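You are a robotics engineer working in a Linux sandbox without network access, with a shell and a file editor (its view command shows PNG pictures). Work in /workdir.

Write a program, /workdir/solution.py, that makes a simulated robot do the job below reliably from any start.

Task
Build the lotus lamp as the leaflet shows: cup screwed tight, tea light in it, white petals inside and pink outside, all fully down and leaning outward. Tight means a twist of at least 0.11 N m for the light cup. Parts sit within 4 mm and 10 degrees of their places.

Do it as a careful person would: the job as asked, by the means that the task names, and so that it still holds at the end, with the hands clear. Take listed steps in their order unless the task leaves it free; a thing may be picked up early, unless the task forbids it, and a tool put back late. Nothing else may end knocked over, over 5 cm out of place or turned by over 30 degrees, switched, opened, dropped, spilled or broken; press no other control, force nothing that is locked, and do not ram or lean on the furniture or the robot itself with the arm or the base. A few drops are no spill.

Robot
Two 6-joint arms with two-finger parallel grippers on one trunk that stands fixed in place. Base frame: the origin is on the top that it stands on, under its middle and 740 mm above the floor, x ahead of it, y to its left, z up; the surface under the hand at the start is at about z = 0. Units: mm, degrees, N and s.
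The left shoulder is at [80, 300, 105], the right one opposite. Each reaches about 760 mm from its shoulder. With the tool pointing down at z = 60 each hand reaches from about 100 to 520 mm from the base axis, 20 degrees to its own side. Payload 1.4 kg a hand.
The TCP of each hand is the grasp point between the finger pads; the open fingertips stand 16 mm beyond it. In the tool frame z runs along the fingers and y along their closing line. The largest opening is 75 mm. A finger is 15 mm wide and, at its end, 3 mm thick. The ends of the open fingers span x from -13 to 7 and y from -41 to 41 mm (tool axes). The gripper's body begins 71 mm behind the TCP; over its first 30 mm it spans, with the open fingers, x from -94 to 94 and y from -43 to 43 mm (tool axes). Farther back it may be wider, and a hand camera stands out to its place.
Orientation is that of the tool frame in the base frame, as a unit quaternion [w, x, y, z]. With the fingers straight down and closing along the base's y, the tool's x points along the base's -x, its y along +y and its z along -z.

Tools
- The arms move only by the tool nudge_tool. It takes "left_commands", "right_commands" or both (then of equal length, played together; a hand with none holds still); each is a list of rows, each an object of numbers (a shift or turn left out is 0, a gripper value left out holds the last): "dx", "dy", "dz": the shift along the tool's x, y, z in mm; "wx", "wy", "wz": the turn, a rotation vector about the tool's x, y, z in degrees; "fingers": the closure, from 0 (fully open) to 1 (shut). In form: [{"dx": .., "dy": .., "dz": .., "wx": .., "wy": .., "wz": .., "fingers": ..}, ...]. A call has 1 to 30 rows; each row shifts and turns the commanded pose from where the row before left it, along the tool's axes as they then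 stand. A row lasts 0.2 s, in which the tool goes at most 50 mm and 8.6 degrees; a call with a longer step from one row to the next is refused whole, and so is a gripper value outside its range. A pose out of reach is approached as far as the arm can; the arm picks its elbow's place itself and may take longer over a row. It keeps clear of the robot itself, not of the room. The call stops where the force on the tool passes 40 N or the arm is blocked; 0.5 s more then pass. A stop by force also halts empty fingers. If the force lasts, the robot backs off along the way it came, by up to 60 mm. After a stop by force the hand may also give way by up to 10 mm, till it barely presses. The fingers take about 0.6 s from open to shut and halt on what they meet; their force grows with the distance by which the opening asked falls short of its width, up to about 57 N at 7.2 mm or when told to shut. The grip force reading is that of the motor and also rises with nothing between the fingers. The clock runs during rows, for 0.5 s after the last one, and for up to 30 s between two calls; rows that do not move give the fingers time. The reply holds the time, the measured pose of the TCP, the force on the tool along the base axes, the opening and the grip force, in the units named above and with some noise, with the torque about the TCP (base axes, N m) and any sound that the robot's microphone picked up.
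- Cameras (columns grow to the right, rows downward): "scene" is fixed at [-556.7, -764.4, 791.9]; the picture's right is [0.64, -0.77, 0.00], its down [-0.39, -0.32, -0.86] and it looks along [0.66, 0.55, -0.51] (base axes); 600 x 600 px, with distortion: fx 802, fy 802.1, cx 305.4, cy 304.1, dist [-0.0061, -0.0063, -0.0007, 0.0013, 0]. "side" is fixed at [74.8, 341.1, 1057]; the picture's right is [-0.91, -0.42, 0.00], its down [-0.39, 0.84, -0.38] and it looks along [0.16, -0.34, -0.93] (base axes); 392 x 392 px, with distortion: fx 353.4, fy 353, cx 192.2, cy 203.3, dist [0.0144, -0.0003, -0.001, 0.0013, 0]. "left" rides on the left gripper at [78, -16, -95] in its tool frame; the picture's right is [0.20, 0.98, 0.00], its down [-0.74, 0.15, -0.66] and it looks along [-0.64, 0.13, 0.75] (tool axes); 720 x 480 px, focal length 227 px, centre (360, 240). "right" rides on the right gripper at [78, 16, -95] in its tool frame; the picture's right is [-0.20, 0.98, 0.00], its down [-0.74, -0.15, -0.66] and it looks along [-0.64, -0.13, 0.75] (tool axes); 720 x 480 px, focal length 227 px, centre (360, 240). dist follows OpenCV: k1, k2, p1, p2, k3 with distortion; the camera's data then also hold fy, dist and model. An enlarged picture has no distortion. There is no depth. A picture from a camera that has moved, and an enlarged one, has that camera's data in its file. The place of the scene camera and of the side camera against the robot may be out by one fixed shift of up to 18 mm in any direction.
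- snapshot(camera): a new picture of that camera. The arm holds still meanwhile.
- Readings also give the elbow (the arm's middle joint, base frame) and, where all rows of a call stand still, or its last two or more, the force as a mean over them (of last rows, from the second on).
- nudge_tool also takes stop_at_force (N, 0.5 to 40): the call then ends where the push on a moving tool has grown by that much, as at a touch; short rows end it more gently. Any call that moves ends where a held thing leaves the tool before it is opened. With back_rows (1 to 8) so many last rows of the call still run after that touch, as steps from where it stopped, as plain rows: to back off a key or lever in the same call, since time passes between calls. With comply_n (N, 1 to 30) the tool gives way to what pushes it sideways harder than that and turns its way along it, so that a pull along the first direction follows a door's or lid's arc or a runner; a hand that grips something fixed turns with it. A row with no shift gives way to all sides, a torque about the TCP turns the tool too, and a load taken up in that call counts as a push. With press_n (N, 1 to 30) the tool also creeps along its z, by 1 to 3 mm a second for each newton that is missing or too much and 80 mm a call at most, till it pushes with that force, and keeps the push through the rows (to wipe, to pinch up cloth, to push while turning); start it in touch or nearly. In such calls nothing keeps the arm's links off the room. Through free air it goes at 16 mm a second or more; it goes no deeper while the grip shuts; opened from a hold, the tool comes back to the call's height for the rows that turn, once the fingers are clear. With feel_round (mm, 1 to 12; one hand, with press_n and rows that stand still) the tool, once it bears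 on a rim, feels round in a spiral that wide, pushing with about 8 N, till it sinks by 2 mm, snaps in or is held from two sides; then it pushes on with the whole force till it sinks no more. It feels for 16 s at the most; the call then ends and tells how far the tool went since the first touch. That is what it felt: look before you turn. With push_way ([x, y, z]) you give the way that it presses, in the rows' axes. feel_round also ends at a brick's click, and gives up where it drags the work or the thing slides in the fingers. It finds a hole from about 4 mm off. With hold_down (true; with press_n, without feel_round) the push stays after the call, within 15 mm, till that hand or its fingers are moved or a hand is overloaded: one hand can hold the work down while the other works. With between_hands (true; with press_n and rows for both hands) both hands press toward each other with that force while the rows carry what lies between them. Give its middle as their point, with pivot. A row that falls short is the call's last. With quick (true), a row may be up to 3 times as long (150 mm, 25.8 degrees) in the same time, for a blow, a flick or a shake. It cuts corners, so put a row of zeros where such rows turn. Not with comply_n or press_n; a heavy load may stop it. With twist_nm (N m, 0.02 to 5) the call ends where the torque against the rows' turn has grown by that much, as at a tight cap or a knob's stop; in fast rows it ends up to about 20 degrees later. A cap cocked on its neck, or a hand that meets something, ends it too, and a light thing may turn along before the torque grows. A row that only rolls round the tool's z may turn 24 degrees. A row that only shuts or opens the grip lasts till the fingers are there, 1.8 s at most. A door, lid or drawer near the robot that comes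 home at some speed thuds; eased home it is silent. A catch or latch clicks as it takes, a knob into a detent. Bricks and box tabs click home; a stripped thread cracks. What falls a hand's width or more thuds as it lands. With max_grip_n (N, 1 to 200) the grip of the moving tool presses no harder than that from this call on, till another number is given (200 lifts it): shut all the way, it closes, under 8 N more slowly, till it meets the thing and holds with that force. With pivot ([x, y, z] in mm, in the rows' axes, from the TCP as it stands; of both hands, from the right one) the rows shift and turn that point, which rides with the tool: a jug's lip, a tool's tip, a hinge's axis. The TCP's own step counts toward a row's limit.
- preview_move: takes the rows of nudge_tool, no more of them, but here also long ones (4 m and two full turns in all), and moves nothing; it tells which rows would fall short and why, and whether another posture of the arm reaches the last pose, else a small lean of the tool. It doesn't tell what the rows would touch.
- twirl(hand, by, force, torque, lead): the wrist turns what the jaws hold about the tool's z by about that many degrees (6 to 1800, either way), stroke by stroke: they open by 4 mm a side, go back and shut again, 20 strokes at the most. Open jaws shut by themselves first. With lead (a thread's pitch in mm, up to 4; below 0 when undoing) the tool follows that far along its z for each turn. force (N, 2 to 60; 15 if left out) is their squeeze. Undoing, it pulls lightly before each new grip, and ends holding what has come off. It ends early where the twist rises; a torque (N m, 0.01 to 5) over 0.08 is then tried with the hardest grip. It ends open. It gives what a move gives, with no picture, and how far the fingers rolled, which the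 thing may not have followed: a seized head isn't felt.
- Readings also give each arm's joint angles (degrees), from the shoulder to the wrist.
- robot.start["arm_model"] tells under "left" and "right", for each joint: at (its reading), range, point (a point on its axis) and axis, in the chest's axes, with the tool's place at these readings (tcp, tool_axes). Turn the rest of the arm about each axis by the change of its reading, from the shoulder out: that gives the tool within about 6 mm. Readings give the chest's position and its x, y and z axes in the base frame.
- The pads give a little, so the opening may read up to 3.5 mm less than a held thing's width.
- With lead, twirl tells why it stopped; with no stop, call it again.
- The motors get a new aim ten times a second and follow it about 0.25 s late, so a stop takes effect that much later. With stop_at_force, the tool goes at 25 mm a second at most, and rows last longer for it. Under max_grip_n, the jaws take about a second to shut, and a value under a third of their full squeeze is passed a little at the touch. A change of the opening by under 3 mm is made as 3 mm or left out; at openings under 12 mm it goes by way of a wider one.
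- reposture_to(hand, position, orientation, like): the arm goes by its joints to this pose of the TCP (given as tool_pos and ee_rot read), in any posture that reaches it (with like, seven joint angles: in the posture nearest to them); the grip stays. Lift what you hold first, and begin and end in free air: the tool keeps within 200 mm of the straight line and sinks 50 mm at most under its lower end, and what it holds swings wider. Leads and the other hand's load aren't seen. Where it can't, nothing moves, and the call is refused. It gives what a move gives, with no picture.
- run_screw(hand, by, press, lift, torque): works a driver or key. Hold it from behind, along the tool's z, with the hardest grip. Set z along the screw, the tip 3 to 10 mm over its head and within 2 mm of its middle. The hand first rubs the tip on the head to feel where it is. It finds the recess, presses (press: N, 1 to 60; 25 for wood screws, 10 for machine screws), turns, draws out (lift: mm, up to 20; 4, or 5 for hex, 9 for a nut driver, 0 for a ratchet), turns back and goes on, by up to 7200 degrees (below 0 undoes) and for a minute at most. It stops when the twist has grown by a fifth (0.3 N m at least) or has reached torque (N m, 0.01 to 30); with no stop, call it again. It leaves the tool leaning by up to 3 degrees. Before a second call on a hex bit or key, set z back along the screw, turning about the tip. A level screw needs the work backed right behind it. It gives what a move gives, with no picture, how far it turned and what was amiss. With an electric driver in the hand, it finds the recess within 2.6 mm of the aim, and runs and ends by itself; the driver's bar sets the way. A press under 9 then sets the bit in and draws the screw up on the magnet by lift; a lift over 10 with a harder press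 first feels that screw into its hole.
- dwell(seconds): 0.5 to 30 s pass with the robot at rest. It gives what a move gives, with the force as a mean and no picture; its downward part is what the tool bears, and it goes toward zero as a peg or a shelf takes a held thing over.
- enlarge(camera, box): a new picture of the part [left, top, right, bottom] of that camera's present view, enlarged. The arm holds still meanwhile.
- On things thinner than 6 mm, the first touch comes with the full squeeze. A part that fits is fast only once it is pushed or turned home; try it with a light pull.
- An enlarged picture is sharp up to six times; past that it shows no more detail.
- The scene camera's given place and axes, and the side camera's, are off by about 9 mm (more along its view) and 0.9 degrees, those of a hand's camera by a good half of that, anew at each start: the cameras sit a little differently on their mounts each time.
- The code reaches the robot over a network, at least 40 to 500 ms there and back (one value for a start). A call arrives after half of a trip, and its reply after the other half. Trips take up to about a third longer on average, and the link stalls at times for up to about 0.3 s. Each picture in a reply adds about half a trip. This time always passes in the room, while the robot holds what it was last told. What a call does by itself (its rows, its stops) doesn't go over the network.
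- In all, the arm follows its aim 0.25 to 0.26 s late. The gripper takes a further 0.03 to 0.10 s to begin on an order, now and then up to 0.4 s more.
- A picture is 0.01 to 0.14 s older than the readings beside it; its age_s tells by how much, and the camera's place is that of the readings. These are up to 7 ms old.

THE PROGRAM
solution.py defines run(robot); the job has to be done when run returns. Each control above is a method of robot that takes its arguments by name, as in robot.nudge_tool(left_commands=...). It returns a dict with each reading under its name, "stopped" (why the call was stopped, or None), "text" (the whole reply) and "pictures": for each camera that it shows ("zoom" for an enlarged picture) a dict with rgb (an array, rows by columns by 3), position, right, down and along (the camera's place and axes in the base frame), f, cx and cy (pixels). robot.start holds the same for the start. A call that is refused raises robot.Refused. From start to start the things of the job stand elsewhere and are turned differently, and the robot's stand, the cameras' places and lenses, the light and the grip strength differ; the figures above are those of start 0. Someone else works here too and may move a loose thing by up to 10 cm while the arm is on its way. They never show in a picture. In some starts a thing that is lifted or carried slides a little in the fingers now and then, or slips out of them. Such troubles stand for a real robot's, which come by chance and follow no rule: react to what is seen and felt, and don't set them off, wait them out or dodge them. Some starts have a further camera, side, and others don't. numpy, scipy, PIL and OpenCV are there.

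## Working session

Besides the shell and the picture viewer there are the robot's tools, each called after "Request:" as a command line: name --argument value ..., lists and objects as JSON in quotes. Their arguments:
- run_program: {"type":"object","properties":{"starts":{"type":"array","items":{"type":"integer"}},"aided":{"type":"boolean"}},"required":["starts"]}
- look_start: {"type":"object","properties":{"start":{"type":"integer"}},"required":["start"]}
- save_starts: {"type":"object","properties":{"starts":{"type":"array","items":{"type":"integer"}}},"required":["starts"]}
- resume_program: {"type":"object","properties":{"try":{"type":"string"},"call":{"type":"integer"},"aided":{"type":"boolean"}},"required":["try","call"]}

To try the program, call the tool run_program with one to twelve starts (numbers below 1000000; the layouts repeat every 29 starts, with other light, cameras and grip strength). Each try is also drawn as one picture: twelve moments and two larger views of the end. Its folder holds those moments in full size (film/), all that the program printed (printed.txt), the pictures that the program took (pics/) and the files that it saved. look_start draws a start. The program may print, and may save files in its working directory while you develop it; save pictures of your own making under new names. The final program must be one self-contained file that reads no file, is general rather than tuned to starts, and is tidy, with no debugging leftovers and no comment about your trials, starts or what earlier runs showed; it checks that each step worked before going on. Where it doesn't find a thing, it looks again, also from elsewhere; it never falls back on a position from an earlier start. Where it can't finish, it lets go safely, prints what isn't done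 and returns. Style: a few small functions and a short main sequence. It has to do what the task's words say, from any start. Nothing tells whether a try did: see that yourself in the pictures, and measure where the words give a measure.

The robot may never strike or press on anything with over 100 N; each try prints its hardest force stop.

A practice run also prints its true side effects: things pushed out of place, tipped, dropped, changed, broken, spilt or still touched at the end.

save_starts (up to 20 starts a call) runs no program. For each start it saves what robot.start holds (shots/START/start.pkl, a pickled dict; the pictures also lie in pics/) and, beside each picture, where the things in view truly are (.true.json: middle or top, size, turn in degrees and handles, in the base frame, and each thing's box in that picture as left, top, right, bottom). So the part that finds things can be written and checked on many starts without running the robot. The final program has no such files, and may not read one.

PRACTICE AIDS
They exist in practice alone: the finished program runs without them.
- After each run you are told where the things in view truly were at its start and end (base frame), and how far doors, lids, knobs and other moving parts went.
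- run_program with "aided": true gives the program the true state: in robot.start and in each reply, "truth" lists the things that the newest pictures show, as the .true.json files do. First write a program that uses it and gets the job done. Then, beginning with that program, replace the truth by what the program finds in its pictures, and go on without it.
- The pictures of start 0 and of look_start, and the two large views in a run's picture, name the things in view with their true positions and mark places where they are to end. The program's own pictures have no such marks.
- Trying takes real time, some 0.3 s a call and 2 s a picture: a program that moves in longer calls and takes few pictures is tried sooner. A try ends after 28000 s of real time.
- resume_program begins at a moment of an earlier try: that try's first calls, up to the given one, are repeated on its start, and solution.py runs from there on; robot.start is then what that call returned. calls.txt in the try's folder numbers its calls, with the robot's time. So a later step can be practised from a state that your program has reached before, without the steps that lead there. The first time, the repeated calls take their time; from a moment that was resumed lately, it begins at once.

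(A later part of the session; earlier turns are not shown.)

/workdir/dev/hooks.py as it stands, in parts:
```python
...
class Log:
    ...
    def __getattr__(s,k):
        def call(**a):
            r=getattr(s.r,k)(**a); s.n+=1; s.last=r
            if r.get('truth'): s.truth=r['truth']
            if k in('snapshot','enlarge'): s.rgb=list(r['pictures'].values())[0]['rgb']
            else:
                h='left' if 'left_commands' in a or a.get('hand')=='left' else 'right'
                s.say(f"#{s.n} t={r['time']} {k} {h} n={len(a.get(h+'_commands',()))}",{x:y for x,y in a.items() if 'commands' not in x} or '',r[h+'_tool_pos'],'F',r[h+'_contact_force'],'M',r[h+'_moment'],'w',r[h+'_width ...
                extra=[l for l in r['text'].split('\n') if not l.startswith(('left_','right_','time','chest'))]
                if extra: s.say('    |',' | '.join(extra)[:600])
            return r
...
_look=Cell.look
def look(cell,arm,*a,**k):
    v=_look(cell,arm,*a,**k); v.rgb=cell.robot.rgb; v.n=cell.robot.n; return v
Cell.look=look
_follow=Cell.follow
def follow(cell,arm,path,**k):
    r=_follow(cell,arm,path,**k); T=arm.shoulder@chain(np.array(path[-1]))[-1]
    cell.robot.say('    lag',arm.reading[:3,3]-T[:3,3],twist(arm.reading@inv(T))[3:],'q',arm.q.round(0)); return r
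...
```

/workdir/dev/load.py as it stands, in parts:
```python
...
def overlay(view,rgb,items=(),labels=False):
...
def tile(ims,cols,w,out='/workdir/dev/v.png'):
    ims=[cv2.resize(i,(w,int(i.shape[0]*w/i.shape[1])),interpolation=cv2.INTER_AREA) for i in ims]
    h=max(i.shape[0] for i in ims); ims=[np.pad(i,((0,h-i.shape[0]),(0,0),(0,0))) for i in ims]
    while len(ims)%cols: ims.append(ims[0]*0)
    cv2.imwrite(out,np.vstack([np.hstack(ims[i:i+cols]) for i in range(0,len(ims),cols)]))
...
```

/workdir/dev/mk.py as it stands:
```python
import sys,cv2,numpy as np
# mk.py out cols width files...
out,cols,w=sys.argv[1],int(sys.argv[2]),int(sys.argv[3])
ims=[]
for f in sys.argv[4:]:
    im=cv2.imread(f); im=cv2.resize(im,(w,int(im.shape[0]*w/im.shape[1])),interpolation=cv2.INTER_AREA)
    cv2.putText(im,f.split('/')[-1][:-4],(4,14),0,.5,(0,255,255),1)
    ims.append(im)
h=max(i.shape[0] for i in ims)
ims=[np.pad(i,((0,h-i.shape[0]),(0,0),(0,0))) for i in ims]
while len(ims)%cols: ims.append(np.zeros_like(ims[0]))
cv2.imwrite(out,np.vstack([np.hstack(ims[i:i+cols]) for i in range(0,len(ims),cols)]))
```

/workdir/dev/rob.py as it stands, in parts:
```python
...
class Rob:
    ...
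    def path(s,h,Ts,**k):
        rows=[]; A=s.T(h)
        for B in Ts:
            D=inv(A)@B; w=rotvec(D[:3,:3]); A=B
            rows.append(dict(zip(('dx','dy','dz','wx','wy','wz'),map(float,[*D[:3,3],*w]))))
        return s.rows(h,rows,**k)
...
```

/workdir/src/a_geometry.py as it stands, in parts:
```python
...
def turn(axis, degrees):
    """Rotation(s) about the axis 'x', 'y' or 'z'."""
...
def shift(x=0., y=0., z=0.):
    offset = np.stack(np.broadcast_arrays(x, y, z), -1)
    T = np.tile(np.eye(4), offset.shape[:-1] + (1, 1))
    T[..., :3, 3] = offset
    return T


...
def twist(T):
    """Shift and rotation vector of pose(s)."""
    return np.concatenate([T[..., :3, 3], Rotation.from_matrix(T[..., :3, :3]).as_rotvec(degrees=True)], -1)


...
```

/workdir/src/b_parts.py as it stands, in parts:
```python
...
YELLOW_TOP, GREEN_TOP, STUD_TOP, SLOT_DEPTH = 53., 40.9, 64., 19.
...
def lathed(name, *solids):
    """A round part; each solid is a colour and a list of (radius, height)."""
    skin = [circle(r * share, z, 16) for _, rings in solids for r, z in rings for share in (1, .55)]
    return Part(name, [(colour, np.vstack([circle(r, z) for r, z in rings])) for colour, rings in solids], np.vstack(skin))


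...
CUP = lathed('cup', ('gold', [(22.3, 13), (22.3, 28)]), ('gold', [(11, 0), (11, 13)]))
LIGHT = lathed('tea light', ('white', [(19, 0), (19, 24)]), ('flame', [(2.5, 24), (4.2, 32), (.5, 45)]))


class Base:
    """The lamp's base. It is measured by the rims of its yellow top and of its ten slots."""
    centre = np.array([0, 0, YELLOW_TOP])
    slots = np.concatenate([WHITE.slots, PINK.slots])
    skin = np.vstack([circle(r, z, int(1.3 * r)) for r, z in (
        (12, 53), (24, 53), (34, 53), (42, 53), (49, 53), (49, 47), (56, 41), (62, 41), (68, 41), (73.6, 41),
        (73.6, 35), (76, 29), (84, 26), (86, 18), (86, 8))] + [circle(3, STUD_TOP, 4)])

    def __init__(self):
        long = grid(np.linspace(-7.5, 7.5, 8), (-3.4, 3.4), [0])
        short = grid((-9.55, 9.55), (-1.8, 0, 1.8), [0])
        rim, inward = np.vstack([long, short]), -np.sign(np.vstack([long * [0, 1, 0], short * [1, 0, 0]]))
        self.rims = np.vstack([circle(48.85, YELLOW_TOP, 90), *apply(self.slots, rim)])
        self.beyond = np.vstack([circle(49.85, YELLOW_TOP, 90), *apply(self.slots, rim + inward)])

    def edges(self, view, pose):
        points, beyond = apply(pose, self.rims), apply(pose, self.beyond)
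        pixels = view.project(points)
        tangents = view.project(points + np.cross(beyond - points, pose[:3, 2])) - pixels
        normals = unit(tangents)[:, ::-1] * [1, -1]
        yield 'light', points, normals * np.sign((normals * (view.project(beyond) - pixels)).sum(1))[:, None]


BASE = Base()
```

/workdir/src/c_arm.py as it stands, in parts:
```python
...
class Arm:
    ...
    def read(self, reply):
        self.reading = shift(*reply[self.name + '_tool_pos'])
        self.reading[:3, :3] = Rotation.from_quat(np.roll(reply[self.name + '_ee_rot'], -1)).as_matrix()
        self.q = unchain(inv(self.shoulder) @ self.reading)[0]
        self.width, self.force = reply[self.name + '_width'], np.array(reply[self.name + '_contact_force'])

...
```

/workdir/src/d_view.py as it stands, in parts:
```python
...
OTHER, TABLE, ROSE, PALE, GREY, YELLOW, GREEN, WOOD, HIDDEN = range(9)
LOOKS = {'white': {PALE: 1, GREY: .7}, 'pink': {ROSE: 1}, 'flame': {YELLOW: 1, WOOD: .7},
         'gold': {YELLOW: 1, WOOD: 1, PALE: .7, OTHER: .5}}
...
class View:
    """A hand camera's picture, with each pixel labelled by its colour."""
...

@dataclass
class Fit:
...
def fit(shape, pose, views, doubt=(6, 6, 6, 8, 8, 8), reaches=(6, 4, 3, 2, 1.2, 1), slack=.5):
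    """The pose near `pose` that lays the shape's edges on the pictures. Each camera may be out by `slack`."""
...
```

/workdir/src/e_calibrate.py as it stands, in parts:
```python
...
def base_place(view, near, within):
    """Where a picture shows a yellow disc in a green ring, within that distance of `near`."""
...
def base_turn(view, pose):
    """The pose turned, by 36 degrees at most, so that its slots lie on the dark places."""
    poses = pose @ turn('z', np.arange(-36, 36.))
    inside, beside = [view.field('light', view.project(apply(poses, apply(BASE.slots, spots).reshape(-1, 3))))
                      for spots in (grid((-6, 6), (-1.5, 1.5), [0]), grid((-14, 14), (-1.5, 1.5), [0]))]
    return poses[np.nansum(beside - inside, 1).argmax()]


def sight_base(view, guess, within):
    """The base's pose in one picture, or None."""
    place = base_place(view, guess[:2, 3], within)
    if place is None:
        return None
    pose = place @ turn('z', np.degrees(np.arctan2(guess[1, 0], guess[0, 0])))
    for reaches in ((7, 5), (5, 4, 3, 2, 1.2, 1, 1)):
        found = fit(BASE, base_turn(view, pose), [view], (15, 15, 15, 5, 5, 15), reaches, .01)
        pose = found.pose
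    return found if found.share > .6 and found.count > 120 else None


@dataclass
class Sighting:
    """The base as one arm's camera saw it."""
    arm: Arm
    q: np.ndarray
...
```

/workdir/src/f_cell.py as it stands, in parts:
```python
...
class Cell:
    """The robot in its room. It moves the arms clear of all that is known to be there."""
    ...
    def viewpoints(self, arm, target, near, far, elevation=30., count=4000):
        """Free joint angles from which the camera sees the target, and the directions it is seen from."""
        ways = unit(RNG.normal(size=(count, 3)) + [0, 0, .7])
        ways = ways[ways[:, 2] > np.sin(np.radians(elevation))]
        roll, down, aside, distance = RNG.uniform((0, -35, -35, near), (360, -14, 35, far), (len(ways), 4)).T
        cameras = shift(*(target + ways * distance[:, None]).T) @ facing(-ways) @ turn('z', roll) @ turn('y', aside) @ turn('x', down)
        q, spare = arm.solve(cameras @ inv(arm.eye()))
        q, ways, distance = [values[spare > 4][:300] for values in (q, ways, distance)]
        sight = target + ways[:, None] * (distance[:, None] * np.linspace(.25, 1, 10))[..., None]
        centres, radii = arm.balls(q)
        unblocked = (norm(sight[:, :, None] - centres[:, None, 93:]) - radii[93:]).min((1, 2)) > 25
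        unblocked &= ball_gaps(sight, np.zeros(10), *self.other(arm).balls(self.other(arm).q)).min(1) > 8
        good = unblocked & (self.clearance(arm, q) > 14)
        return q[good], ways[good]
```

Request:
run_program --starts '[0,5]' --aided true

```text
start 0: the program ran to its end; ended at 76 s after 40 calls; force stops 0; side effects: none; picture: runs/009_start0/film.png
truly, at the start (base frame, mm): lotus base middle [387.0, 7.0, 32.0], turned 94.0 degrees; lotus petal middle [273.0, 288.0, 24.0], turned -112.0 degrees; lotus petal middle [301.0, 412.0, 4.0], turned 36.0 degrees; lotus petal middle [165.0, -50.0, 4.0], turned -142.0 degrees; lotus petal middle [499.0, 151.0, 4.0], turned 177.0 degrees; lotus petal middle [349.0, 134.0, 23.0], turned -2.0 degrees; lotus petal middle [531.0, -272.0, 4.0], turned -66.0 degrees; lotus petal middle [104.0, -152.0, 11.0], turned 57.0 degrees; lotus petal middle [401.0, -358.0, 11.0], turned -80.0 degrees; lotus petal middle [206.0, -285.0, 4.0], turned 92.0 degrees; lotus petal middle [206.0, -148.0, 11.0], turned -162.0 degrees; battery tea light middle [248.0, 9.0, 23.0], turned -107.0 degrees; light cup middle [195.0, 187.0, 14.0], turned -120.0 degrees; petal rack middle [347.0, 225.0, 14.0], turned -90.0 degrees; petal rack middle [347.0, -225.0, 14.0], turned -90.0 degrees; tail feather middle [407.0, -457.0, 10.0], turned -2.0 degrees
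truly, at the end (base frame, mm): lotus base middle [387.0, 7.0, 32.0], turned 94.0 degrees; lotus petal middle [273.0, 288.0, 24.0], turned -112.0 degrees; lotus petal middle [301.0, 412.0, 4.0], turned 36.0 degrees; lotus petal middle [165.0, -50.0, 4.0], turned -142.0 degrees; lotus petal middle [499.0, 151.0, 4.0], turned 177.0 degrees; lotus petal middle [349.0, 134.0, 23.0], turned -2.0 degrees; lotus petal middle [531.0, -272.0, 4.0], turned -66.0 degrees; lotus petal middle [104.0, -152.0, 11.0], turned 57.0 degrees; lotus petal middle [401.0, -358.0, 11.0], turned -80.0 degrees; lotus petal middle [206.0, -285.0, 4.0], turned 92.0 degrees; lotus petal middle [206.0, -148.0, 11.0], turned -162.0 degrees; battery tea light middle [248.0, 9.0, 23.0], turned -107.0 degrees; light cup middle [195.0, 187.0, 14.0], turned -120.0 degrees; tail feather middle [262.0, -458.0, 10.0], turned 0.0 degrees; tail feather middle [335.0, -457.0, 10.0], turned 1.0 degrees; tail feather middle [407.0, -457.0, 10.0], turned -2.0 degrees
adjust () 47 [2.1 2.  1.7 1.6 1.6 2.7 2.  2.2 3.5 2.  1.6 1.4 3.2 2.9 1.4]
[  0.08  -0.14   0.77  -2.08   0.88  -3.98  -0.49  -0.12 -11.07  -0.08   0.38   0.27  -6.34   1.87   1.29   0.69  -0.56   0.  ]
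[-0.19 -0.1   0.2   2.25  0.49  2.05  0.06 -4.5   0.47 -0.19  0.07  0.1   6.34 -1.87 -1.38 -0.61 -0.08 -0.01]
[385.46   4.17   0.     0.     0.     3.58] 40 76.2 113.8224983215332 1.332828931

start 5: the program ran to its end; ended at 103 s after 49 calls; force stops 0; side effects: none; picture: runs/009_start5/film.png
truly, at the start (base frame, mm): lotus base middle [438.0, 223.0, 32.0], turned -180.0 degrees; lotus petal middle [120.0, 504.0, 4.0], turned -12.0 degrees; lotus petal middle [353.0, 622.0, 4.0], turned 48.0 degrees; lotus petal middle [260.0, 247.0, 4.0], turned -70.0 degrees; lotus petal middle [173.0, 365.0, 4.0], turned -42.0 degrees; lotus petal middle [500.0, 344.0, 4.0], turned -159.0 degrees; lotus petal middle [188.0, 73.0, 11.0], turned 37.0 degrees; lotus petal middle [509.0, -81.0, 11.0], turned 32.0 degrees; lotus petal middle [500.0, 69.0, 11.0], turned 45.0 degrees; lotus petal middle [367.0, 100.0, 11.0], turned 108.0 degrees; lotus petal middle [371.0, -209.0, 4.0], turned 180.0 degrees; battery tea light middle [194.0, -69.0, 23.0], turned -118.0 degrees; light cup middle [164.0, 197.0, 14.0], turned 24.0 degrees; tail feather middle [408.0, -258.0, 10.0], turned -4.0 degrees; tail feather middle [334.0, -258.0, 10.0], turned 2.0 degrees; tail feather middle [482.0, -257.0, 10.0], turned 2.0 degrees
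truly, at the end (base frame, mm): lotus base middle [408.0, 228.0, 32.0], turned -179.0 degrees; lotus petal middle [120.0, 504.0, 4.0], turned -12.0 degrees; lotus petal middle [353.0, 622.0, 4.0], turned 48.0 degrees; lotus petal middle [260.0, 247.0, 4.0], turned -70.0 degrees; lotus petal middle [173.0, 365.0, 4.0], turned -42.0 degrees; lotus petal middle [500.0, 344.0, 4.0], turned -159.0 degrees; lotus petal middle [188.0, 73.0, 11.0], turned 37.0 degrees; lotus petal middle [509.0, -81.0, 11.0], turned 32.0 degrees; lotus petal middle [500.0, 69.0, 11.0], turned 45.0 degrees; lotus petal middle [367.0, 100.0, 11.0], turned 108.0 degrees; lotus petal middle [371.0, -209.0, 4.0], turned 180.0 degrees; battery tea light middle [194.0, -69.0, 23.0], turned -118.0 degrees; light cup middle [164.0, 197.0, 14.0], turned 24.0 degrees; petal rack middle [347.0, 425.0, 14.0], turned -90.0 degrees; empty peacock plaque middle [364.0, -520.0, 20.0], turned -90.0 degrees; plaque jig middle [364.0, -520.0, 9.0], turned -90.0 degrees
4.4 20.5 10.  15.9 18.3 28.4]
adjust (14,) 3617 [62.7  9.5  2.3  7.8  7.9  4.5  3.9 22.1  7.3 14.3  3.9 18.3 12.9 34.3 16.6 17. ]
adjust (15,) 3830 [68.3  8.8  4.7  5.4  5.7  5.6  3.7 19.5  8.6 14.2  4.  16.1 12.4 29.  28.3  4.4]
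adjust () 4226 [81.2  5.6  2.2  0.8  1.8  1.3  1.8  2.3  9.2  5.7 11.   9.9 19.8 16.7  1.9  4.9 22.7 15.5]
adjust (1,) 79 [0.6 2.6 2.2 0.8 1.8 1.3 1.8 2.3 2.3 4.1 3.8 2.7 2.7 4.8 1.9 3.7 1.3 4. ]
adjust (2,) 1925 [35.7 39.3  2.2  0.8  1.8  1.3  1.8  2.3  8.8  5.2  8.7 13.5 13.6  9.5  1.9 10.7 12.   8.3]
adjust (3,) 2603 [49.5 27.5 24.9 10.1  7.2  2.4  5.   5.6  6.4  4.7  9.4 11.1 15.4 11.6 10.4  7.8 15.2  8.6]
adjust (4,) 2710 [51.5 25.8 15.6 13.3 16.   5.5  8.3  5.5  6.2  4.7  9.5 10.8 15.7 11.9 14.2  7.5 15.6  8.8]
adjust (5,) 2486 [46.9 29.6 10.  10.7 10.1  4.2  8.5  8.8  6.8  4.7  9.4 11.6 14.9 11.1 18.1  8.4 14.7  8.3]
adjust (6,) 2935 [55.6 22.5  7.   7.9  5.9 21.2 12.9  9.5  6.   4.7  9.7 10.2 16.2 12.5 16.9  6.7 16.6  9.4]
adjust (7,) 2675 [50.4 27.5  5.6  7.3  6.7 17.9  5.9 10.   6.3  4.7  8.9 10.1 15.8 11.8 20.3  7.5 15.1  9.1]
adjust (8,) 2610 [49.1 28.   8.6  8.1  4.   7.6  7.4  9.   6.4  4.7  9.2 10.9 15.4 11.5 25.2  7.8 15.   8.6]
adjust (9,) 2930 [55.5 18.7  7.3  7.   3.6  6.6  6.6  7.9 20.7  6.2 11.2 12.8 15.  14.3 21.5  9.8 15.7 10.1]
adjust (10,) 3102 [58.3 15.5  6.4  6.3  3.4  6.   6.   7.2 19.3 15.8 10.4 12.3 15.2 14.2 19.3 11.6 18.3 11.7]
adjust (11,) 3260 [61.7 15.1  5.6  5.9  3.4  5.6  5.7  6.4 20.1  9.1 17.  12.2 13.8 10.1 17.9 13.6 17.1 16.4]
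adjust (12,) 3266 [62.1 10.7  5.6  6.   3.8  5.8  5.6  6.  15.5  8.2 17.1 13.1 14.1 10.5 18.1 19.2 19.5 14. ]
adjust (13,) 3692 [70.1  9.2  3.9  4.4  2.9  4.4  4.6  5.  13.   6.3 15.2 13.7 27.8  8.9 13.4 14.  15.  13.1]
adjust (14,) 3952 [75.9  8.3  2.8  3.4  2.5  3.5  3.9  4.2 11.9  5.9 12.9 12.4 22.5 21.2 10.  10.3 13.7 11.7]
adjust (15,) 3851 [74.   9.8  2.2  0.8  1.8  1.3  1.8  2.3 13.   6.3 13.6 13.9 23.5 22.8  1.9 13.6 10.8 11.2]
adjust (16,) 3706 [71.1  8.7  2.2  0.8  1.8  1.3  1.8  2.3 12.5  5.4 15.  13.4 26.9 25.7  1.9  6.8  8.6 12. ]
adjust (17,) 4081 [78.1  6.8  2.2  0.8  1.8  1.3  1.8  2.3  9.2  4.7 13.  10.8 21.3 19.1  1.9  5.3 25.3  8.9]
[ 0.27  0.09 -0.09  1.99  1.89 -0.7  -2.33  0.58 -7.78 -0.07  0.21  0.23 11.76  2.6  -2.25  0.17 -0.11  0.01]
[ -0.04   0.59  -0.1   -3.5   -0.37   2.94  -3.56  -0.81   6.6    0.11  -0.3   -0.11 -11.76  -2.6    1.49  -0.83  -1.    -0.  ]
[412.17 227.02   0.     0.     0.    18.92] 49 103.3 151.17151474952698 3.999236609
```

```bash
cd /workdir; head -c 2500 runs/009_start5/printed.txt; echo; cat runs/009_start0/log.txt | cut -c1-220 | head -60
```

```text
adjust () 3851 [68.3  8.8  3.6  5.8  6.2  5.4  3.8 20.2  8.2 14.2  4.  16.1 12.4 29.  28.3  6.5]
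adjust (1,) 372 [ 1.2  2.7  3.6  5.8  6.2  5.4  3.8 20.2  8.2  2.8  3.5  3.1  1.8  3.1  3.8  6.5]
adjust (2,) 2008 [31.8 35.   3.6  5.8  6.2  5.4  3.8 20.2  8.2 10.9  7.6  9.8 17.1 17.7 13.5  6.5]
adjust (3,) 2574 [44.1 24.7 22.3  9.1  5.9  6.9  6.8 18.6 10.8  9.1  5.2 11.9 11.7 21.5 18.4 14. ]
adjust (4,) 2813 [47.3 22.1 11.2 17.8 10.   8.6  8.8 22.4  8.3  9.1  4.8 12.5 10.8 22.5 19.7 18.4]
adjust (5,) 2758 [45.1 23.9  6.5 11.6  8.7  8.9  8.9 26.1  9.7  9.   5.1 12.  11.2 22.  18.8 21.5]
adjust (6,) 3040 [51.5 18.9  4.6  9.3  7.5 18.3 10.3 24.1  9.7  9.4  4.2 13.   9.3 24.1 21.5 18.5]
adjust (7,) 2949 [50.3 20.4  4.   8.2  9.3 15.2  5.1 27.   7.3  9.1  4.2 12.4  8.4 24.2 21.1 19. ]
adjust (8,) 2834 [47.1 22.4  4.1 11.1 12.7 13.3  6.2 23.   8.2  9.1  4.7 12.3 10.5 22.6 19.6 23.2]
adjust (9,) 2799 [46.2 23.1  5.2 10.3  9.2  5.2  5.2 23.9  8.1  9.1  4.8 12.2 10.9 22.2 19.2 27.2]
adjust (10,) 3037 [51.1 15.   4.4  9.7  8.7  5.1  4.9 23.4  8.  18.5  8.2 14.6 13.3 21.8 21.5 24.3]
adjust (11,) 3076 [51.6 13.3  4.1  9.4  8.6  5.   4.7 23.2  7.9 20.3 11.  14.9 14.2 21.2 21.5 23.3]
adjust (12,) 3070 [52.  16.4  4.2  9.3  8.8  4.7  4.4 23.1  7.4 22.   5.  17.8 15.9 18.5 19.  23.1]
adjust (13,) 2880 [48.8 13.5  6.9 10.6  9.8  4.8  4.5 23.8  7.1 17.2  4.4 20.5 10.  15.9 18.3 28.4]
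adjust (14,) 3617 [62.7  9.5  2.3  7.8  7.9  4.5  3.9 22.1  7.3 14.3  3.9 18.3 12.9 34.3 16.6 17. ]
adjust (15,) 3830 [68.3  8.8  4.7  5.4  5.7  5.6  3.7 19.5  8.6 14.2  4.  16.1 12.4 29.  28.3  4.4]
adjust () 4226 [81.2  5.6  2.2  0.8  1.8  1.3  1.8  2.3  9.2  5.7 11.   9.9 19.8 16.7  1.9  4.9 22.7 15.5]
adjust (1,) 79 [0.6 2.6 2.2 0.8 1.8 1.3 1.8 2.3 2.3 4.1 3.8 2.7 2.7 4.8 1.9 3.7 1.3 4. ]
adjust (2,) 1925 [35.7 39.3  2.2  0.8  1.8  1.3  1.8  2.3  8.8  5.2  8.7 13.5 13.6  9.5  1.9 10.7 12.   8.3]
adjust (3,) 2603 [49.5 27.5 24.9 10.1  7.2  2.4  5.   5.6  6.4  4.7  9.4 11.1 15.4 11.6 10.4  7.8 15.2  8.6]
adjust (4,) 2710 [51.5 25.8 15.6 13.3 16.   5.5  8.3  5.5  6.2  4.7  9.5 10.8 15.7 11.9 14.2  7.5 15.6  8.8]
adjust (5,) 2486 [46.9 29.6 10.  10.7 10.1  4.2  8.5  8.8  6.8  4.7  9.4 11.6 14.9 11.1 18.1  8.4 14.7  8.3]
adjust (6,) 2935 [55.6 22.5  7.   7.9  5.9 21.2 12.9  9.5  6.   4.7  9.7 10.2 16.2 12.5 16.9  6.7 16.6  9.4]
adjust (7,) 2675 [50.4 27.5  5.6  7.3  6.7 17.9  5.9 10.   6.3  4.7  8.9 10.1 15.8 11.8 20.3  7.5 15.1  9.1]
adjust (8,) 2610 [49.1 28.   8.6  8.1  4.   7.6  7.4  9.   6.4 
#1 t=2.2 nudge_tool right n=8  [244.3, -482.9, 234.7] F [1.5, -1.3, 3.3] M [0.04, 0.02, -0.01] w 74.9 0.1 
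    | right joints allow a turn about the tool's z of: [120.0, -120.0]
    lag [0.26 1.14 0.97] [0.04 0.41 0.29] q [-45. -25. 104.  61.   0.  -0.]
#2 t=4.6 nudge_tool left n=9  [441.2, 123.3, 322.9] F [-1.1, 0.5, -3.1] M [0.07, -0.01, -0.01] w 74.9 0.1 
    | left joints allow a turn about the tool's z of: [70.0, -40.0]
    lag [ 0.32  0.96 -2.53] [0.46 0.43 0.04] q [-11.  14.  55.  74.  20. -72.]
#4 t=6.5 nudge_tool left n=5  [378.4, 35.3, 174.8] F [2.4, -1.3, 1.6] M [0.02, 0.09, 0.0] w 74.9 0.1 
    | left joints allow a turn about the tool's z of: [190.0, -40.0]
    lag [-0.16  0.31 -0.  ] [-0.18  0.32 -0.04] q [-33. -11. 128.   4.   4. -72.]
#6 t=10.3 nudge_tool left n=15  [358.9, 7.6, 140.9] F [-3.5, 4.3, -2.3] M [-0.06, 0.01, 0.07] w 74.9 0.0 
    | left joints allow a turn about the tool's z of: [90.0, -140.0]
    lag [-0.72  0.41 -0.15] [-0.46  0.04  0.04] q [-48.  33.  57.  78.  -3.  23.]
#8 t=14.2 nudge_tool left n=15  [243.0, 484.3, 232.3] F [1.5, 0.7, 3.2] M [0.01, 0.1, -0.04] w 74.9 0.0 
    | left joints allow a turn about the tool's z of: [120.0, -120.0]
    lag [-1.04  0.26 -1.43] [ 0.12  0.47 -0.11] q [ 45. -25. 105.  60.  -0.   0.]
#9 t=17.6 nudge_tool right n=14  [462.2, 2.3, 159.1] F [-8.3, -2.4, -2.3] M [-0.01, -0.05, -0.03] w 74.9 0.0 
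    | right joints allow a turn about the tool's z of: [80.0, -150.0]
    lag [-0.25 -1.41 -0.33] [-0.04 -0.54 -0.19] q [ 23.  43.  49.  64. -38.  32.]
#11 t=20.4 nudge_tool right n=10  [413.4, -59.5, 141.6] F [3.8, 0.6, 0.0] M [0.06, -0.03, 0.01] w 74.9 0.1 
    | right joints allow a turn about the tool's z of: [20.0, -220.0]
    lag [ 0.5   1.68 -0.98] [-0.01 -0.31  0.4 ] q [ 17.  27.  79.  70. -34.  90.]
#13 t=24.2 nudge_tool right n=15  [379.8, -30.4, 192.0] F [-1.4, -3.2, -1.2] M [0.03, 0.02, 0.01] w 74.9 0.0 
    | right joints allow a turn about the tool's z of: [20.0, -220.0]
    lag [-1.44  1.46 -0.41] [0.43 0.15 0.37] q [ 49. -10. 124.  12.  37.  92.]
#15 t=26.0 nudge_tool right n=5  [366.0, -10.1, 192.4] F [1.6, 3.5, -0.2] M [0.08, 0.02, 0.03] w 74.9 0.1 
    | right joints allow a turn about the tool's z of: [60.0, -180.0]
    lag [ 0.21 -0.81 -1.43] [-0.06  0.22 -0.35] q [ 47. -14. 133. -10.  21.  58.]
#18 t=30.8 nudge_tool right n=19  [424.2, 41.9, 168.8] F [-4.5, -5.1, -3.6] M [-0.02, -0.05, -0.03] w 74.9 0.1 
    | right joints allow a turn about the tool's z of: [40.0, -40.0]
    lag [-0.03  0.32  0.28] [-0.02 -0.35 -0.36] q [ 46.  37.  47.  73.  -7. -71.]
#20 t=33.1 nudge_tool right n=7  [306.1, 0.8, 136.0] F [1.3, 4.2, 1.1] M [-0.01, 0.1, -0.06] w 74.9 0.1 
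    | right joints allow a turn about the tool's z of: [220.0, -20.0]
    lag [-1.97 -0.45 -3.03] [-0.18  0.53 -0.23] q [ 68.  18.  90.  68.  27. -92.]
#22 t=36.1 nudge_tool right n=11  [356.4, -22.7, 168.5] F [3.0, 1.5, 0.5] M [-0.05, 0.05, -0.05] w 74.9 0.1 
    | right joints allow a turn about the tool's z of: [230.0, 0.0]
    lag [-0.38 -1.06 -2.13] [-0.22  0.25 -0.27] q [  37.  -15.  139.   -4.  -28. -112.]
#24 t=41.7 nudge_tool right n=24  [245.5, -485.2, 232.6] F [0.2, 1.1, -2.0] M [-0.06, -0.03, 0.03] w 74.9 0.1 
    | right joints allow a turn about the tool's z of: [120.0, -120.0]
    lag [ 1.46 -1.16 -1.13] [-0.31  0.04  0.47] q [-45. -25. 105.  59.  -0.  -0.]
#25 t=45.4 nudge_tool left n=15  [383.9, 32.0, 185.6] F [-4.4, 0.0, -2.2] M [0.08, 0.08, 0.05] w 74.9 0.0 
    | left joints allow a turn about the tool's z of: [100.0, -140.0]
    lag [-1.76  1.1  -1.02] [ 0.39  0.49 -0.  ] q [-21.  21.  81.  54.  58.  16.]
#27 t=49.0 nudge_tool left n=14  [341.2, 50.2, 161.8] F [2.0, -1.1, 1.0] M [0.02, 0.08, -0.01] w 74.9 0.0 
    | left joints allow a turn about the tool's z of: [30.0, -210.0]
    lag [-0.95  0.71 -1.76] [ 0.01  0.75 -0.21] q [-40. -22. 140.   3.  19.  87.]
#29 t=51.5 nudge_tool left n=9  [418.3, 14.2, 177.0] F [-3.6, 5.8, -3.0] M [-0.07, 0.04, -0.05] w 74.9 0.0 
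    | left joints allow a turn about the tool's z of: [80.0, -160.0]
    lag [-0.87  0.53 -0.04] [-0.29  0.01 -0.48] q [-52.  40.  47.  80. -30.  40.]
#31 t=56.5 nudge_tool left n=21  [338.8, 78.0, 161.9] F [1.1, -1.8, 2.4] M [0.1, 0.06, -0.01] w 74.9 0.0 
    | left joints allow a turn about the tool's z of: [210.0, -30.0]
    lag [ 0.12 -0.23 -1.66] [ 0.45 -0.04 -0.26] q [-44. -29. 154. -15. -27. -87.]
#33 t=58.7 nudge_tool left n=7  [410.5, 62.5, 153.7] F [-4.0, 1.7, -2.8] M [0.0, -0.1, 0.02] w 74.9 0.0 
    | left joints allow a turn about the tool's z of: [230.0, 0.0]
    lag [ 0.03  0.37 -0.05] [ 0.48 -0.29 -0.32] q [ -34.   14.   85.   63.  -12. -110.]
#35 t=60.9 nudge_tool left n=7  [374.1, 122.8, 147.1] F [-0.3, 0.6, 1.5] M [0.05, -0.03, -0.06] w 74.9 0.0 
    | left joints allow a turn about the tool's z of: [240.0, 0.0]
    lag [ 0.87  0.75 -0.39] [ 0.21 -0.71 -0.68] q [ -10.   14.   95.   75.   32. -113.]
#37 t=64.5 nudge_tool left n=14  [243.6, 484.0, 232.9] F [1.6, 0.9, 2.2] M [-0.06, 0.03, 0.02] w 74.9 0.1 
    | left joints allow a turn about the tool's z of: [120.0, -120.0]
    lag [-0.44 -0.04 -0.83] [-0.32  0.37  0.13] q [ 45. -25. 105.  60.  -0.  -0.]
```

```bash
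cd /workdir; ls runs/009_start5/pics | grep png | tr '\n' ' '; python3 dev/mk.py dev/v.png 4 480 runs/009_start0/pics/01[467]_zoom.png runs/009_start5/pics/0{15,17,19,21,23}_zoom.png; grep -A2 -E "^#(1[4-9]|2[0-4]) " runs/009_start5/log.txt | grep -v joints | cut -c1-200
```

```text
000_left.png 000_right.png 000_scene.png 000_side.png 003_left.png 006_zoom.png 009_zoom.png 013_zoom.png 015_zoom.png 018_zoom.png 022_zoom.png 024_zoom.png 026_zoom.png 027_zoom.png 030_zoom.png 034_zoom.png 037_zoom.png 039_zoom.png 042_zoom.png 044_zoom.png 047_zoom.png 051_zoom.png 055_zoom.png 059_zoom.png 062_zoom.png #15 t=32.6 nudge_tool right n=16  [426.4, 162.5, 188.3] F [-0.9, -2.1, -1.0] M [0.02, 0.02, -0.02] w 75.0 0.1 
#16 t=36.4 nudge_tool right n=16  [390.9, 227.3, 166.4] F [-2.7, -7.0, -0.8] M [-0.06, 0.03, -0.01] w 75.0 0.1 
    lag [-0.56 -2.61 -0.65] [ 0.03  0.46 -0.27] q [ 65.  34.  82.  -2.  12. -74.]
#18 t=38.4 nudge_tool right n=6  [358.0, 165.3, 195.1] F [3.0, 3.7, 0.1] M [-0.06, 0.07, -0.02] w 75.0 0.0 
    lag [ 1.3  -0.21 -2.09] [-0.14  0.26 -0.27] q [  53.   16.  116.  -27.  -28. -113.]
#20 t=40.4 nudge_tool right n=6  [423.0, 214.2, 162.8] F [-0.5, -0.9, -0.3] M [-0.02, -0.03, 0.06] w 75.0 0.1 
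    lag [ 1.07 -1.19  1.06] [-0.31  0.01  0.35] q [  54.   52.   34.   56.  -18. -104.]
#23 t=43.0 nudge_tool right n=8  [346.8, 236.7, 202.0] F [-0.8, -8.0, -1.2] M [-0.03, -0.02, 0.02] w 75.0 0.1 
    lag [-0.9   1.87 -0.68] [-0.52 -0.01  0.2 ] q [ 77.  51.  52.  19.  56. -83.][ WARN:0@0.029] global loadsave.cpp:275 findDecoder imread_('runs/009_start5/pics/017_zoom.png'): can't open/read file: check file path/integrity
Traceback (most recent call last):
  File "/workdir/dev/mk.py", line 6, in <module>
    im=cv2.imread(f); im=cv2.resize(im,(w,int(im.shape[0]*w/im.shape[1])),interpolation=cv2.INTER_AREA)
                                              ^^^^^^^^
AttributeError: 'NoneType' object has no attribute 'shape'
```

View /workdir/dev/v.png

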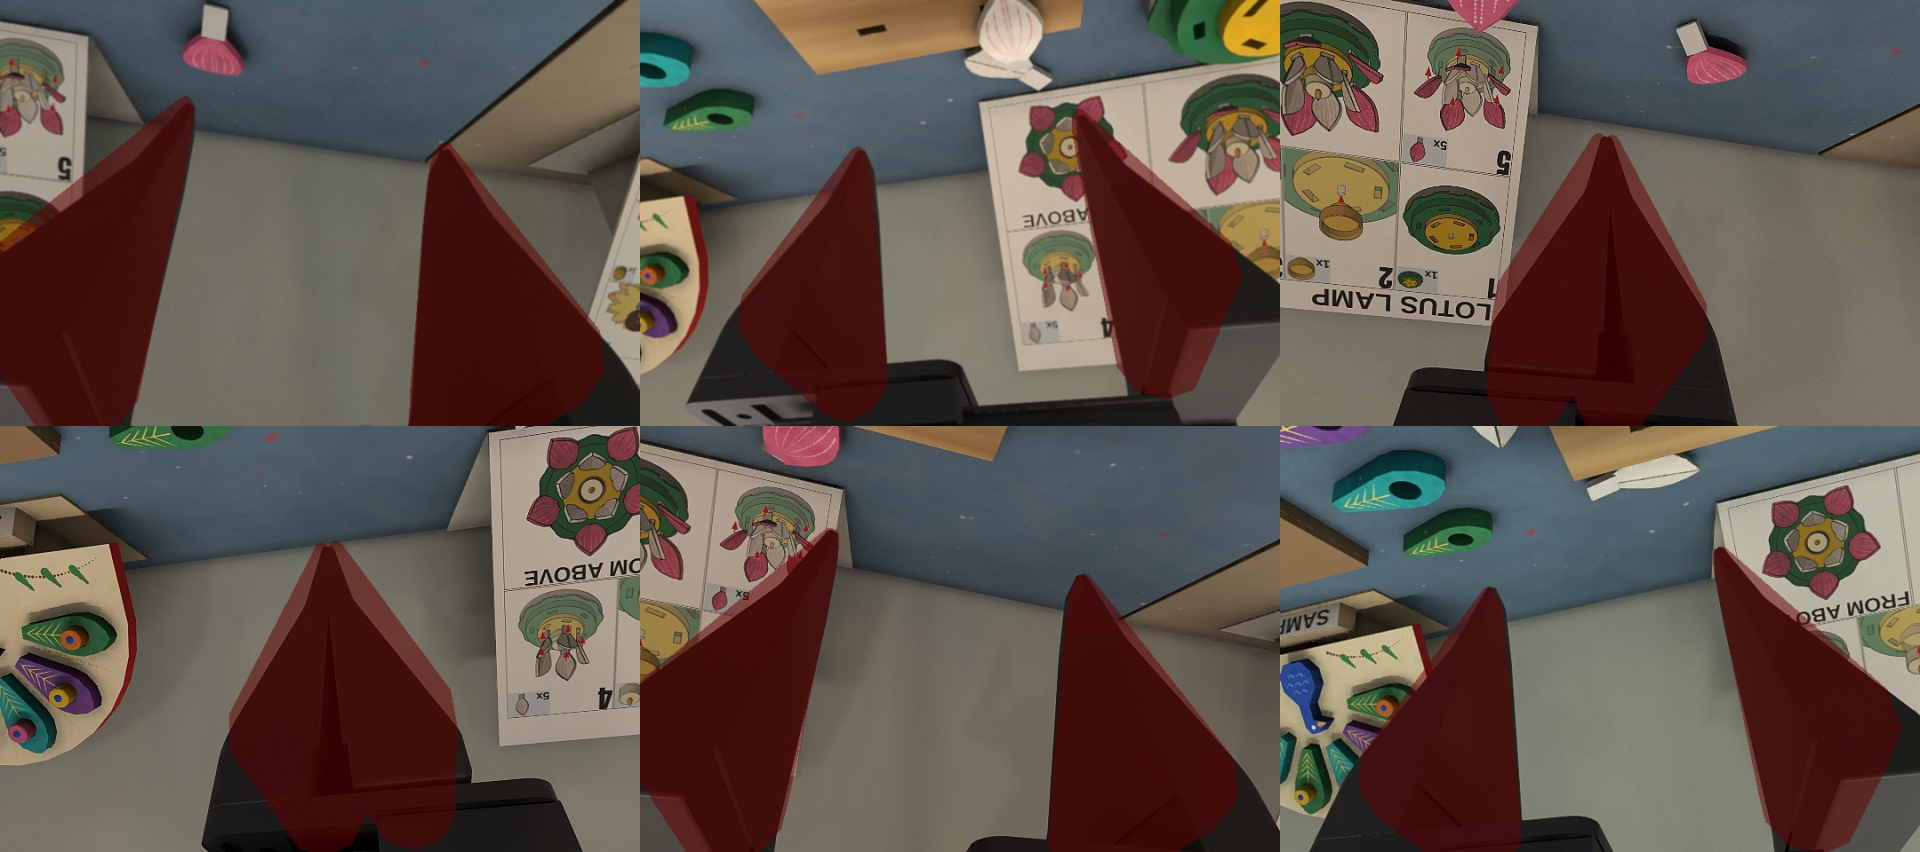

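```bash
cd /workdir; df -h . | tail -1; head -12 runs/009_start5/calls.txt | cut -c1-150; ls runs/009_start0/pics | grep png | tr '\n' ' '; python3 dev/mk.py dev/v.png 4 480 runs/009_start5/pics/0{18,22,24,26,27,30,34,37}_zoom.png
```

```text
/dev/vda        252G  2.0G   80G   3% /
1 2.2 s nudge_tool
2 4.6 s nudge_tool
3 4.8 s snapshot
4 7.1 s nudge_tool
5 7.2 s enlarge
6 13.7 s nudge_tool
7 13.8 s enlarge
8 17.3 s nudge_tool
9 22.0 s nudge_tool
10 22.1 s enlarge
11 23.9 s nudge_tool
12 24.0 s enlarge
000_left.png 000_right.png 000_scene.png 000_side.png 003_left.png 006_zoom.png 008_zoom.png 012_zoom.png 015_zoom.png 017_zoom.png 020_zoom.png 021_zoom.png 023_zoom.png 026_zoom.png 028_zoom.png 032_zoom.png 035_zoom.png 037_zoom.png 040_zoom.png 042_zoom.png 044_zoom.png 049_zoom.png 
```

View /workdir/dev/v.png

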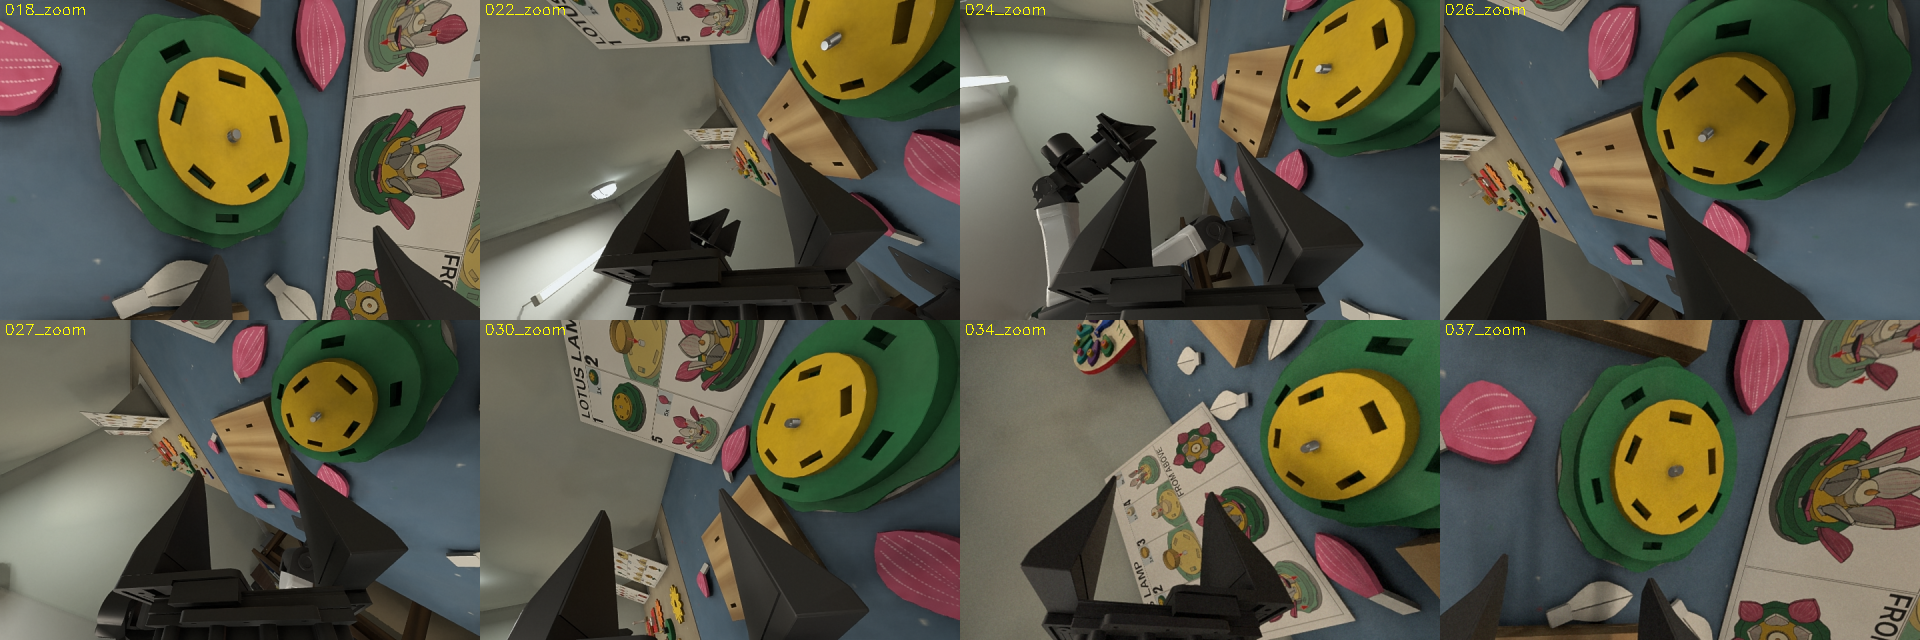

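```bash
cd /workdir; python3 - <<'E'
s=open('src/f_cell.py').read()
s=s.replace("RNG.uniform((0, -35, -35, near), (360, -14, 35, far), (len(ways), 4)).T","RNG.uniform((0, -28, -27, near), (360, -14, 27, far), (len(ways), 4)).T")
open('src/f_cell.py','w').write(s)
s=open('src/b_parts.py').read()
s=s.replace("""

class Base:""","""DRUM = lathed('yellow tier', ('yellow', [(48.85, GREEN_TOP), (48.85, YELLOW_TOP)]))


class Base:""")
open('src/b_parts.py','w').write(s)
s=open('src/d_view.py').read()
s=s.replace("'flame': {YELLOW: 1, WOOD: .7}","'yellow': {YELLOW: 1, WOOD: .7}")
open('src/d_view.py','w').write(s)
s=open('src/b_parts.py').read()
s=s.replace("('flame', [","('yellow', [")
open('src/b_parts.py','w').write(s)
s=open('src/e_calibrate.py').read()
a=s.index("def sight_base"); b=s.index("@dataclass")
s=s[:a]+'''def sight_base(view, guess, within):
    """The base's pose in one picture, or None. It is sought within that distance of the guess."""
    def sure(found):
        return found.share > .72 and found.count > 70

    found = fit(BASE, guess, [view], (3, 3, 3, 1, 1, 2), (3, 2, 1.2, 1, 1), .01)
    place = None if sure(found) and within < 20 else base_place(view, guess[:2, 3], within)
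    if place is not None:
        pose = fit(DRUM, place @ turn('z', twist(guess)[5]), [view], (15, 15, 15, 3, 3, 1), (10, 7, 4, 2), .01).pose
        for reaches in ((4, 3), (4, 3, 2, 1.2, 1, 1)):
            found = fit(BASE, base_turn(view, pose), [view], (15, 15, 15, 5, 5, 15), reaches, .01)
            pose = found.pose
    return found if sure(found) else None


'''+s[b:]
open('src/e_calibrate.py','w').write(s)
s=open('dev/hooks.py').read()
s=s.replace("""v.rgb=cell.robot.rgb; v.n=cell.robot.n; return v""","""v.rgb=cell.robot.rgb; v.n=cell.robot.n
    cell.robot.looks+=1
    with open('views.pkl','ab') as f: pickle.dump(dict(n=v.n,k=cell.robot.looks,arm=arm.name,pic={x:y for x,y in cell.robot.pic.items() if x!='rgb'},truth=cell.robot.truth,
        arms=[{x:getattr(b,x) for x in('reading','q','width','errors','table_tone','hold')} for b in cell.arms]),f)
    return v""").replace("s.rgb=list(r['pictures'].values())[0]['rgb']","s.pic=list(r['pictures'].values())[0]; s.rgb=s.pic['rgb']").replace("s.n=0;","s.n=0; s.looks=0;")
s=s.replace("('left_','right_','time','chest')","('left','right','time','chest')")
s+='''
def replay(run,which=None):
    """yields views of a run"""
    import glob
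    files=[f for f in sorted(glob.glob(run+'/pics/*.png'),key=lambda f:int(f.split('/')[-1].split('_')[0])) if '/000_' not in f]
    st=pickle.load(open('/workdir/shots/0/start.pkl','rb')); f=open(run+'/views.pkl','rb')
    while True:
        try: d=pickle.load(f)
        except EOFError: return
        if which is not None and d['n'] not in which: continue
        class R:
            start=st; n=d['n']
            def snapshot(s,camera): return dict(pictures={camera:s.pic})
        r=R(); r.pic=dict(d['pic'],rgb=cv2.imread(files[d['k']-1])[...,::-1].copy()); c=Cell(r)
        for a,x in zip(c.arms,d['arms']): a.__dict__.update(x)
        v=_look(c,c.arms[d['arm']=='right']); v.rgb=r.pic['rgb']; v.n=d['n']; v.truth=d['truth']; v.cell=c
        yield v
'''
open('dev/hooks.py','w').write(s)
E
python3 dev/t2.py | cut -c1-60 | grep -E "left|right" | awk '{print $3,$4}' | tr '\n' ' '
cat > dev/t4.py <<'E'
import sys; sys.path.insert(0,'/workdir/dev')
from load import *
import load
# cup and tea light sizes from the old logs
def views(tag):
    out=[]
    for s in (4,10,19):
        L=pickle.load(open(f'runs/007_start{s}/log.pkl','rb')); st=pickle.load(open(f'shots/{s}/start.pkl','rb')); e=pickle.load(open(f'dev/err{s}.pkl','rb'))
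        A={h:Arm(h,st) for h in('left','right')}
        for a,x in zip(A.values(),e): a.errors=x
        for h in A:
            V=[]
            for l in L:
                if tag in l['tag'] and l['cam']==h:
                    a=A[h]; a.read(l['state']); v=View(a,l['pic']); v.rgb=l['pic']['rgb']; V.append(v); t=[t for t in st.get('truth',l['truth']) if tag in t['name']]
            if V: out.append((V,shift(*t[0]['centre'][:2])))
    return out
def mk(tag,p):
    if tag=='cup': return lathed('c',('gold',[(p[0],p[1]),(p[0],28)]),('gold',[(p[2],0),(p[2],p[1])]))
    return lathed('t',('white',[(p[0],0),(p[0],p[1])]),('yellow',[(2.5,p[1]),(p[2],32),(.5,45)]))
from scipy.optimize import minimize
ims=[]
for tag,p in(('cup',np.array([22.3,13,11])),('tea',np.array([19,24,4.2]))):
    D=views(tag); P=[fit(mk(tag,p),T,V,(15,15,3,.5,.5,.1),(14,10,6,4,2,1,1)).pose for V,T in D]
    for it in range(3):
      for k in range(3):
        best=[]
        for d in np.array([-1,-.5,0,.5,1])*(1,2,2)[k]/2**it:
            q=p.copy(); q[k]+=d; F=[fit(mk(tag,q),T,V,(3,3,3,.5,.5,.1),(2,1,1)) for (V,_),T in zip(D,P)]; best.append((np.mean([f.share for f in F]),d))
        p[k]+=max(best)[1]
      print(tag,p,max(best))
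    for (V,_),T in zip(D,P):
        f=fit(mk(tag,p),T,V,(3,3,3,.5,.5,.1),(2,1,1)); print(twist(f.pose),f.share); ims+=[overlay(v,v.rgb,[(mk(tag,p),f.pose)]) for v in V[1:3]]
tile(ims[:12],4,480)
E
python3 dev/t4.py
```

```text
cup [22.8 15.  12. ] (np.float64(0.8103454172366621), np.float64(1.0))
cup [22.8 14.  12. ] (np.float64(0.8128328277721604), np.float64(0.0))
cup [22.8 14.  12. ] (np.float64(0.8128328277721604), np.float64(0.0))
[220.16  71.58  -1.46  -0.29  -3.94  -0.01] 0.8546511627906976
[217.54  61.46  -0.93  -0.28   0.28   0.01] 0.7710144927536232
tea [19.  24.   5.2] (np.float64(0.986892598840992), np.float64(1.0))
tea [19.5 24.   5.2] (np.float64(0.9906710950473772), np.float64(0.0))
tea [19.5 24.   5.2] (np.float64(0.9906710950473772), np.float64(0.0))
[269.29 -78.75  -0.86   0.07   0.29  -0.01] 1.0
[114.69  40.61  -0.84  -1.     1.65   0.  ] 1.0
[233.43 -12.51  -2.38   0.02   0.22   0.02] 0.9971671388101983
[233.98  -9.5   -2.16  -0.18   0.29  -0.  ] 0.9655172413793104Traceback (most recent call last):
  File "/workdir/dev/t2.py", line 10, in <module>
    f=sight_base(v,shift(380,80),250)
  File "/workdir/src/e_calibrate.py", line 34, in sight_base
    pose = fit(DRUM, place @ turn('z', twist(guess)[5]), [view], (15, 15, 15, 3, 3, 1), (10, 7, 4, 2), .01).pose
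           ~~~^^^^^^^^^^^^^^^^^^^^^^^^^^^^^^^^^^^^^^^^^^^^^^^^^^^^^^^^^^^^^^^^^^^^^^^^^^^^^^^^^^^^^^^^^^^^^
  File "/workdir/src/d_view.py", line 135, in fit
    rows, seen = edge_equations(shape, shift(*total[6 + 3 * k:9 + 3 * k]) @ pose, view, reach)
                 ~~~~~~~~~~~~~~^^^^^^^^^^^^^^^^^^^^^^^^^^^^^^^^^^^^^^^^^^^^^^^^^^^^^^^^^^^^^^^
  File "/workdir/src/d_view.py", line 119, in edge_equations
    miss, found, seen = view.match(colour, points, normals, reach)
                        ~~~~~~~~~~^^^^^^^^^^^^^^^^^^^^^^^^^^^^^^^^
  File "/workdir/src/d_view.py", line 91, in match
    offsets = spacing[:, None] * np.arange(-13, 14)
              ~~~~~~~~~~~~~~~~~^~~~~~~~~~~~~~~~~~~~
ValueError: operands could not be broadcast together with shapes (1,1,165) (27,) 
```

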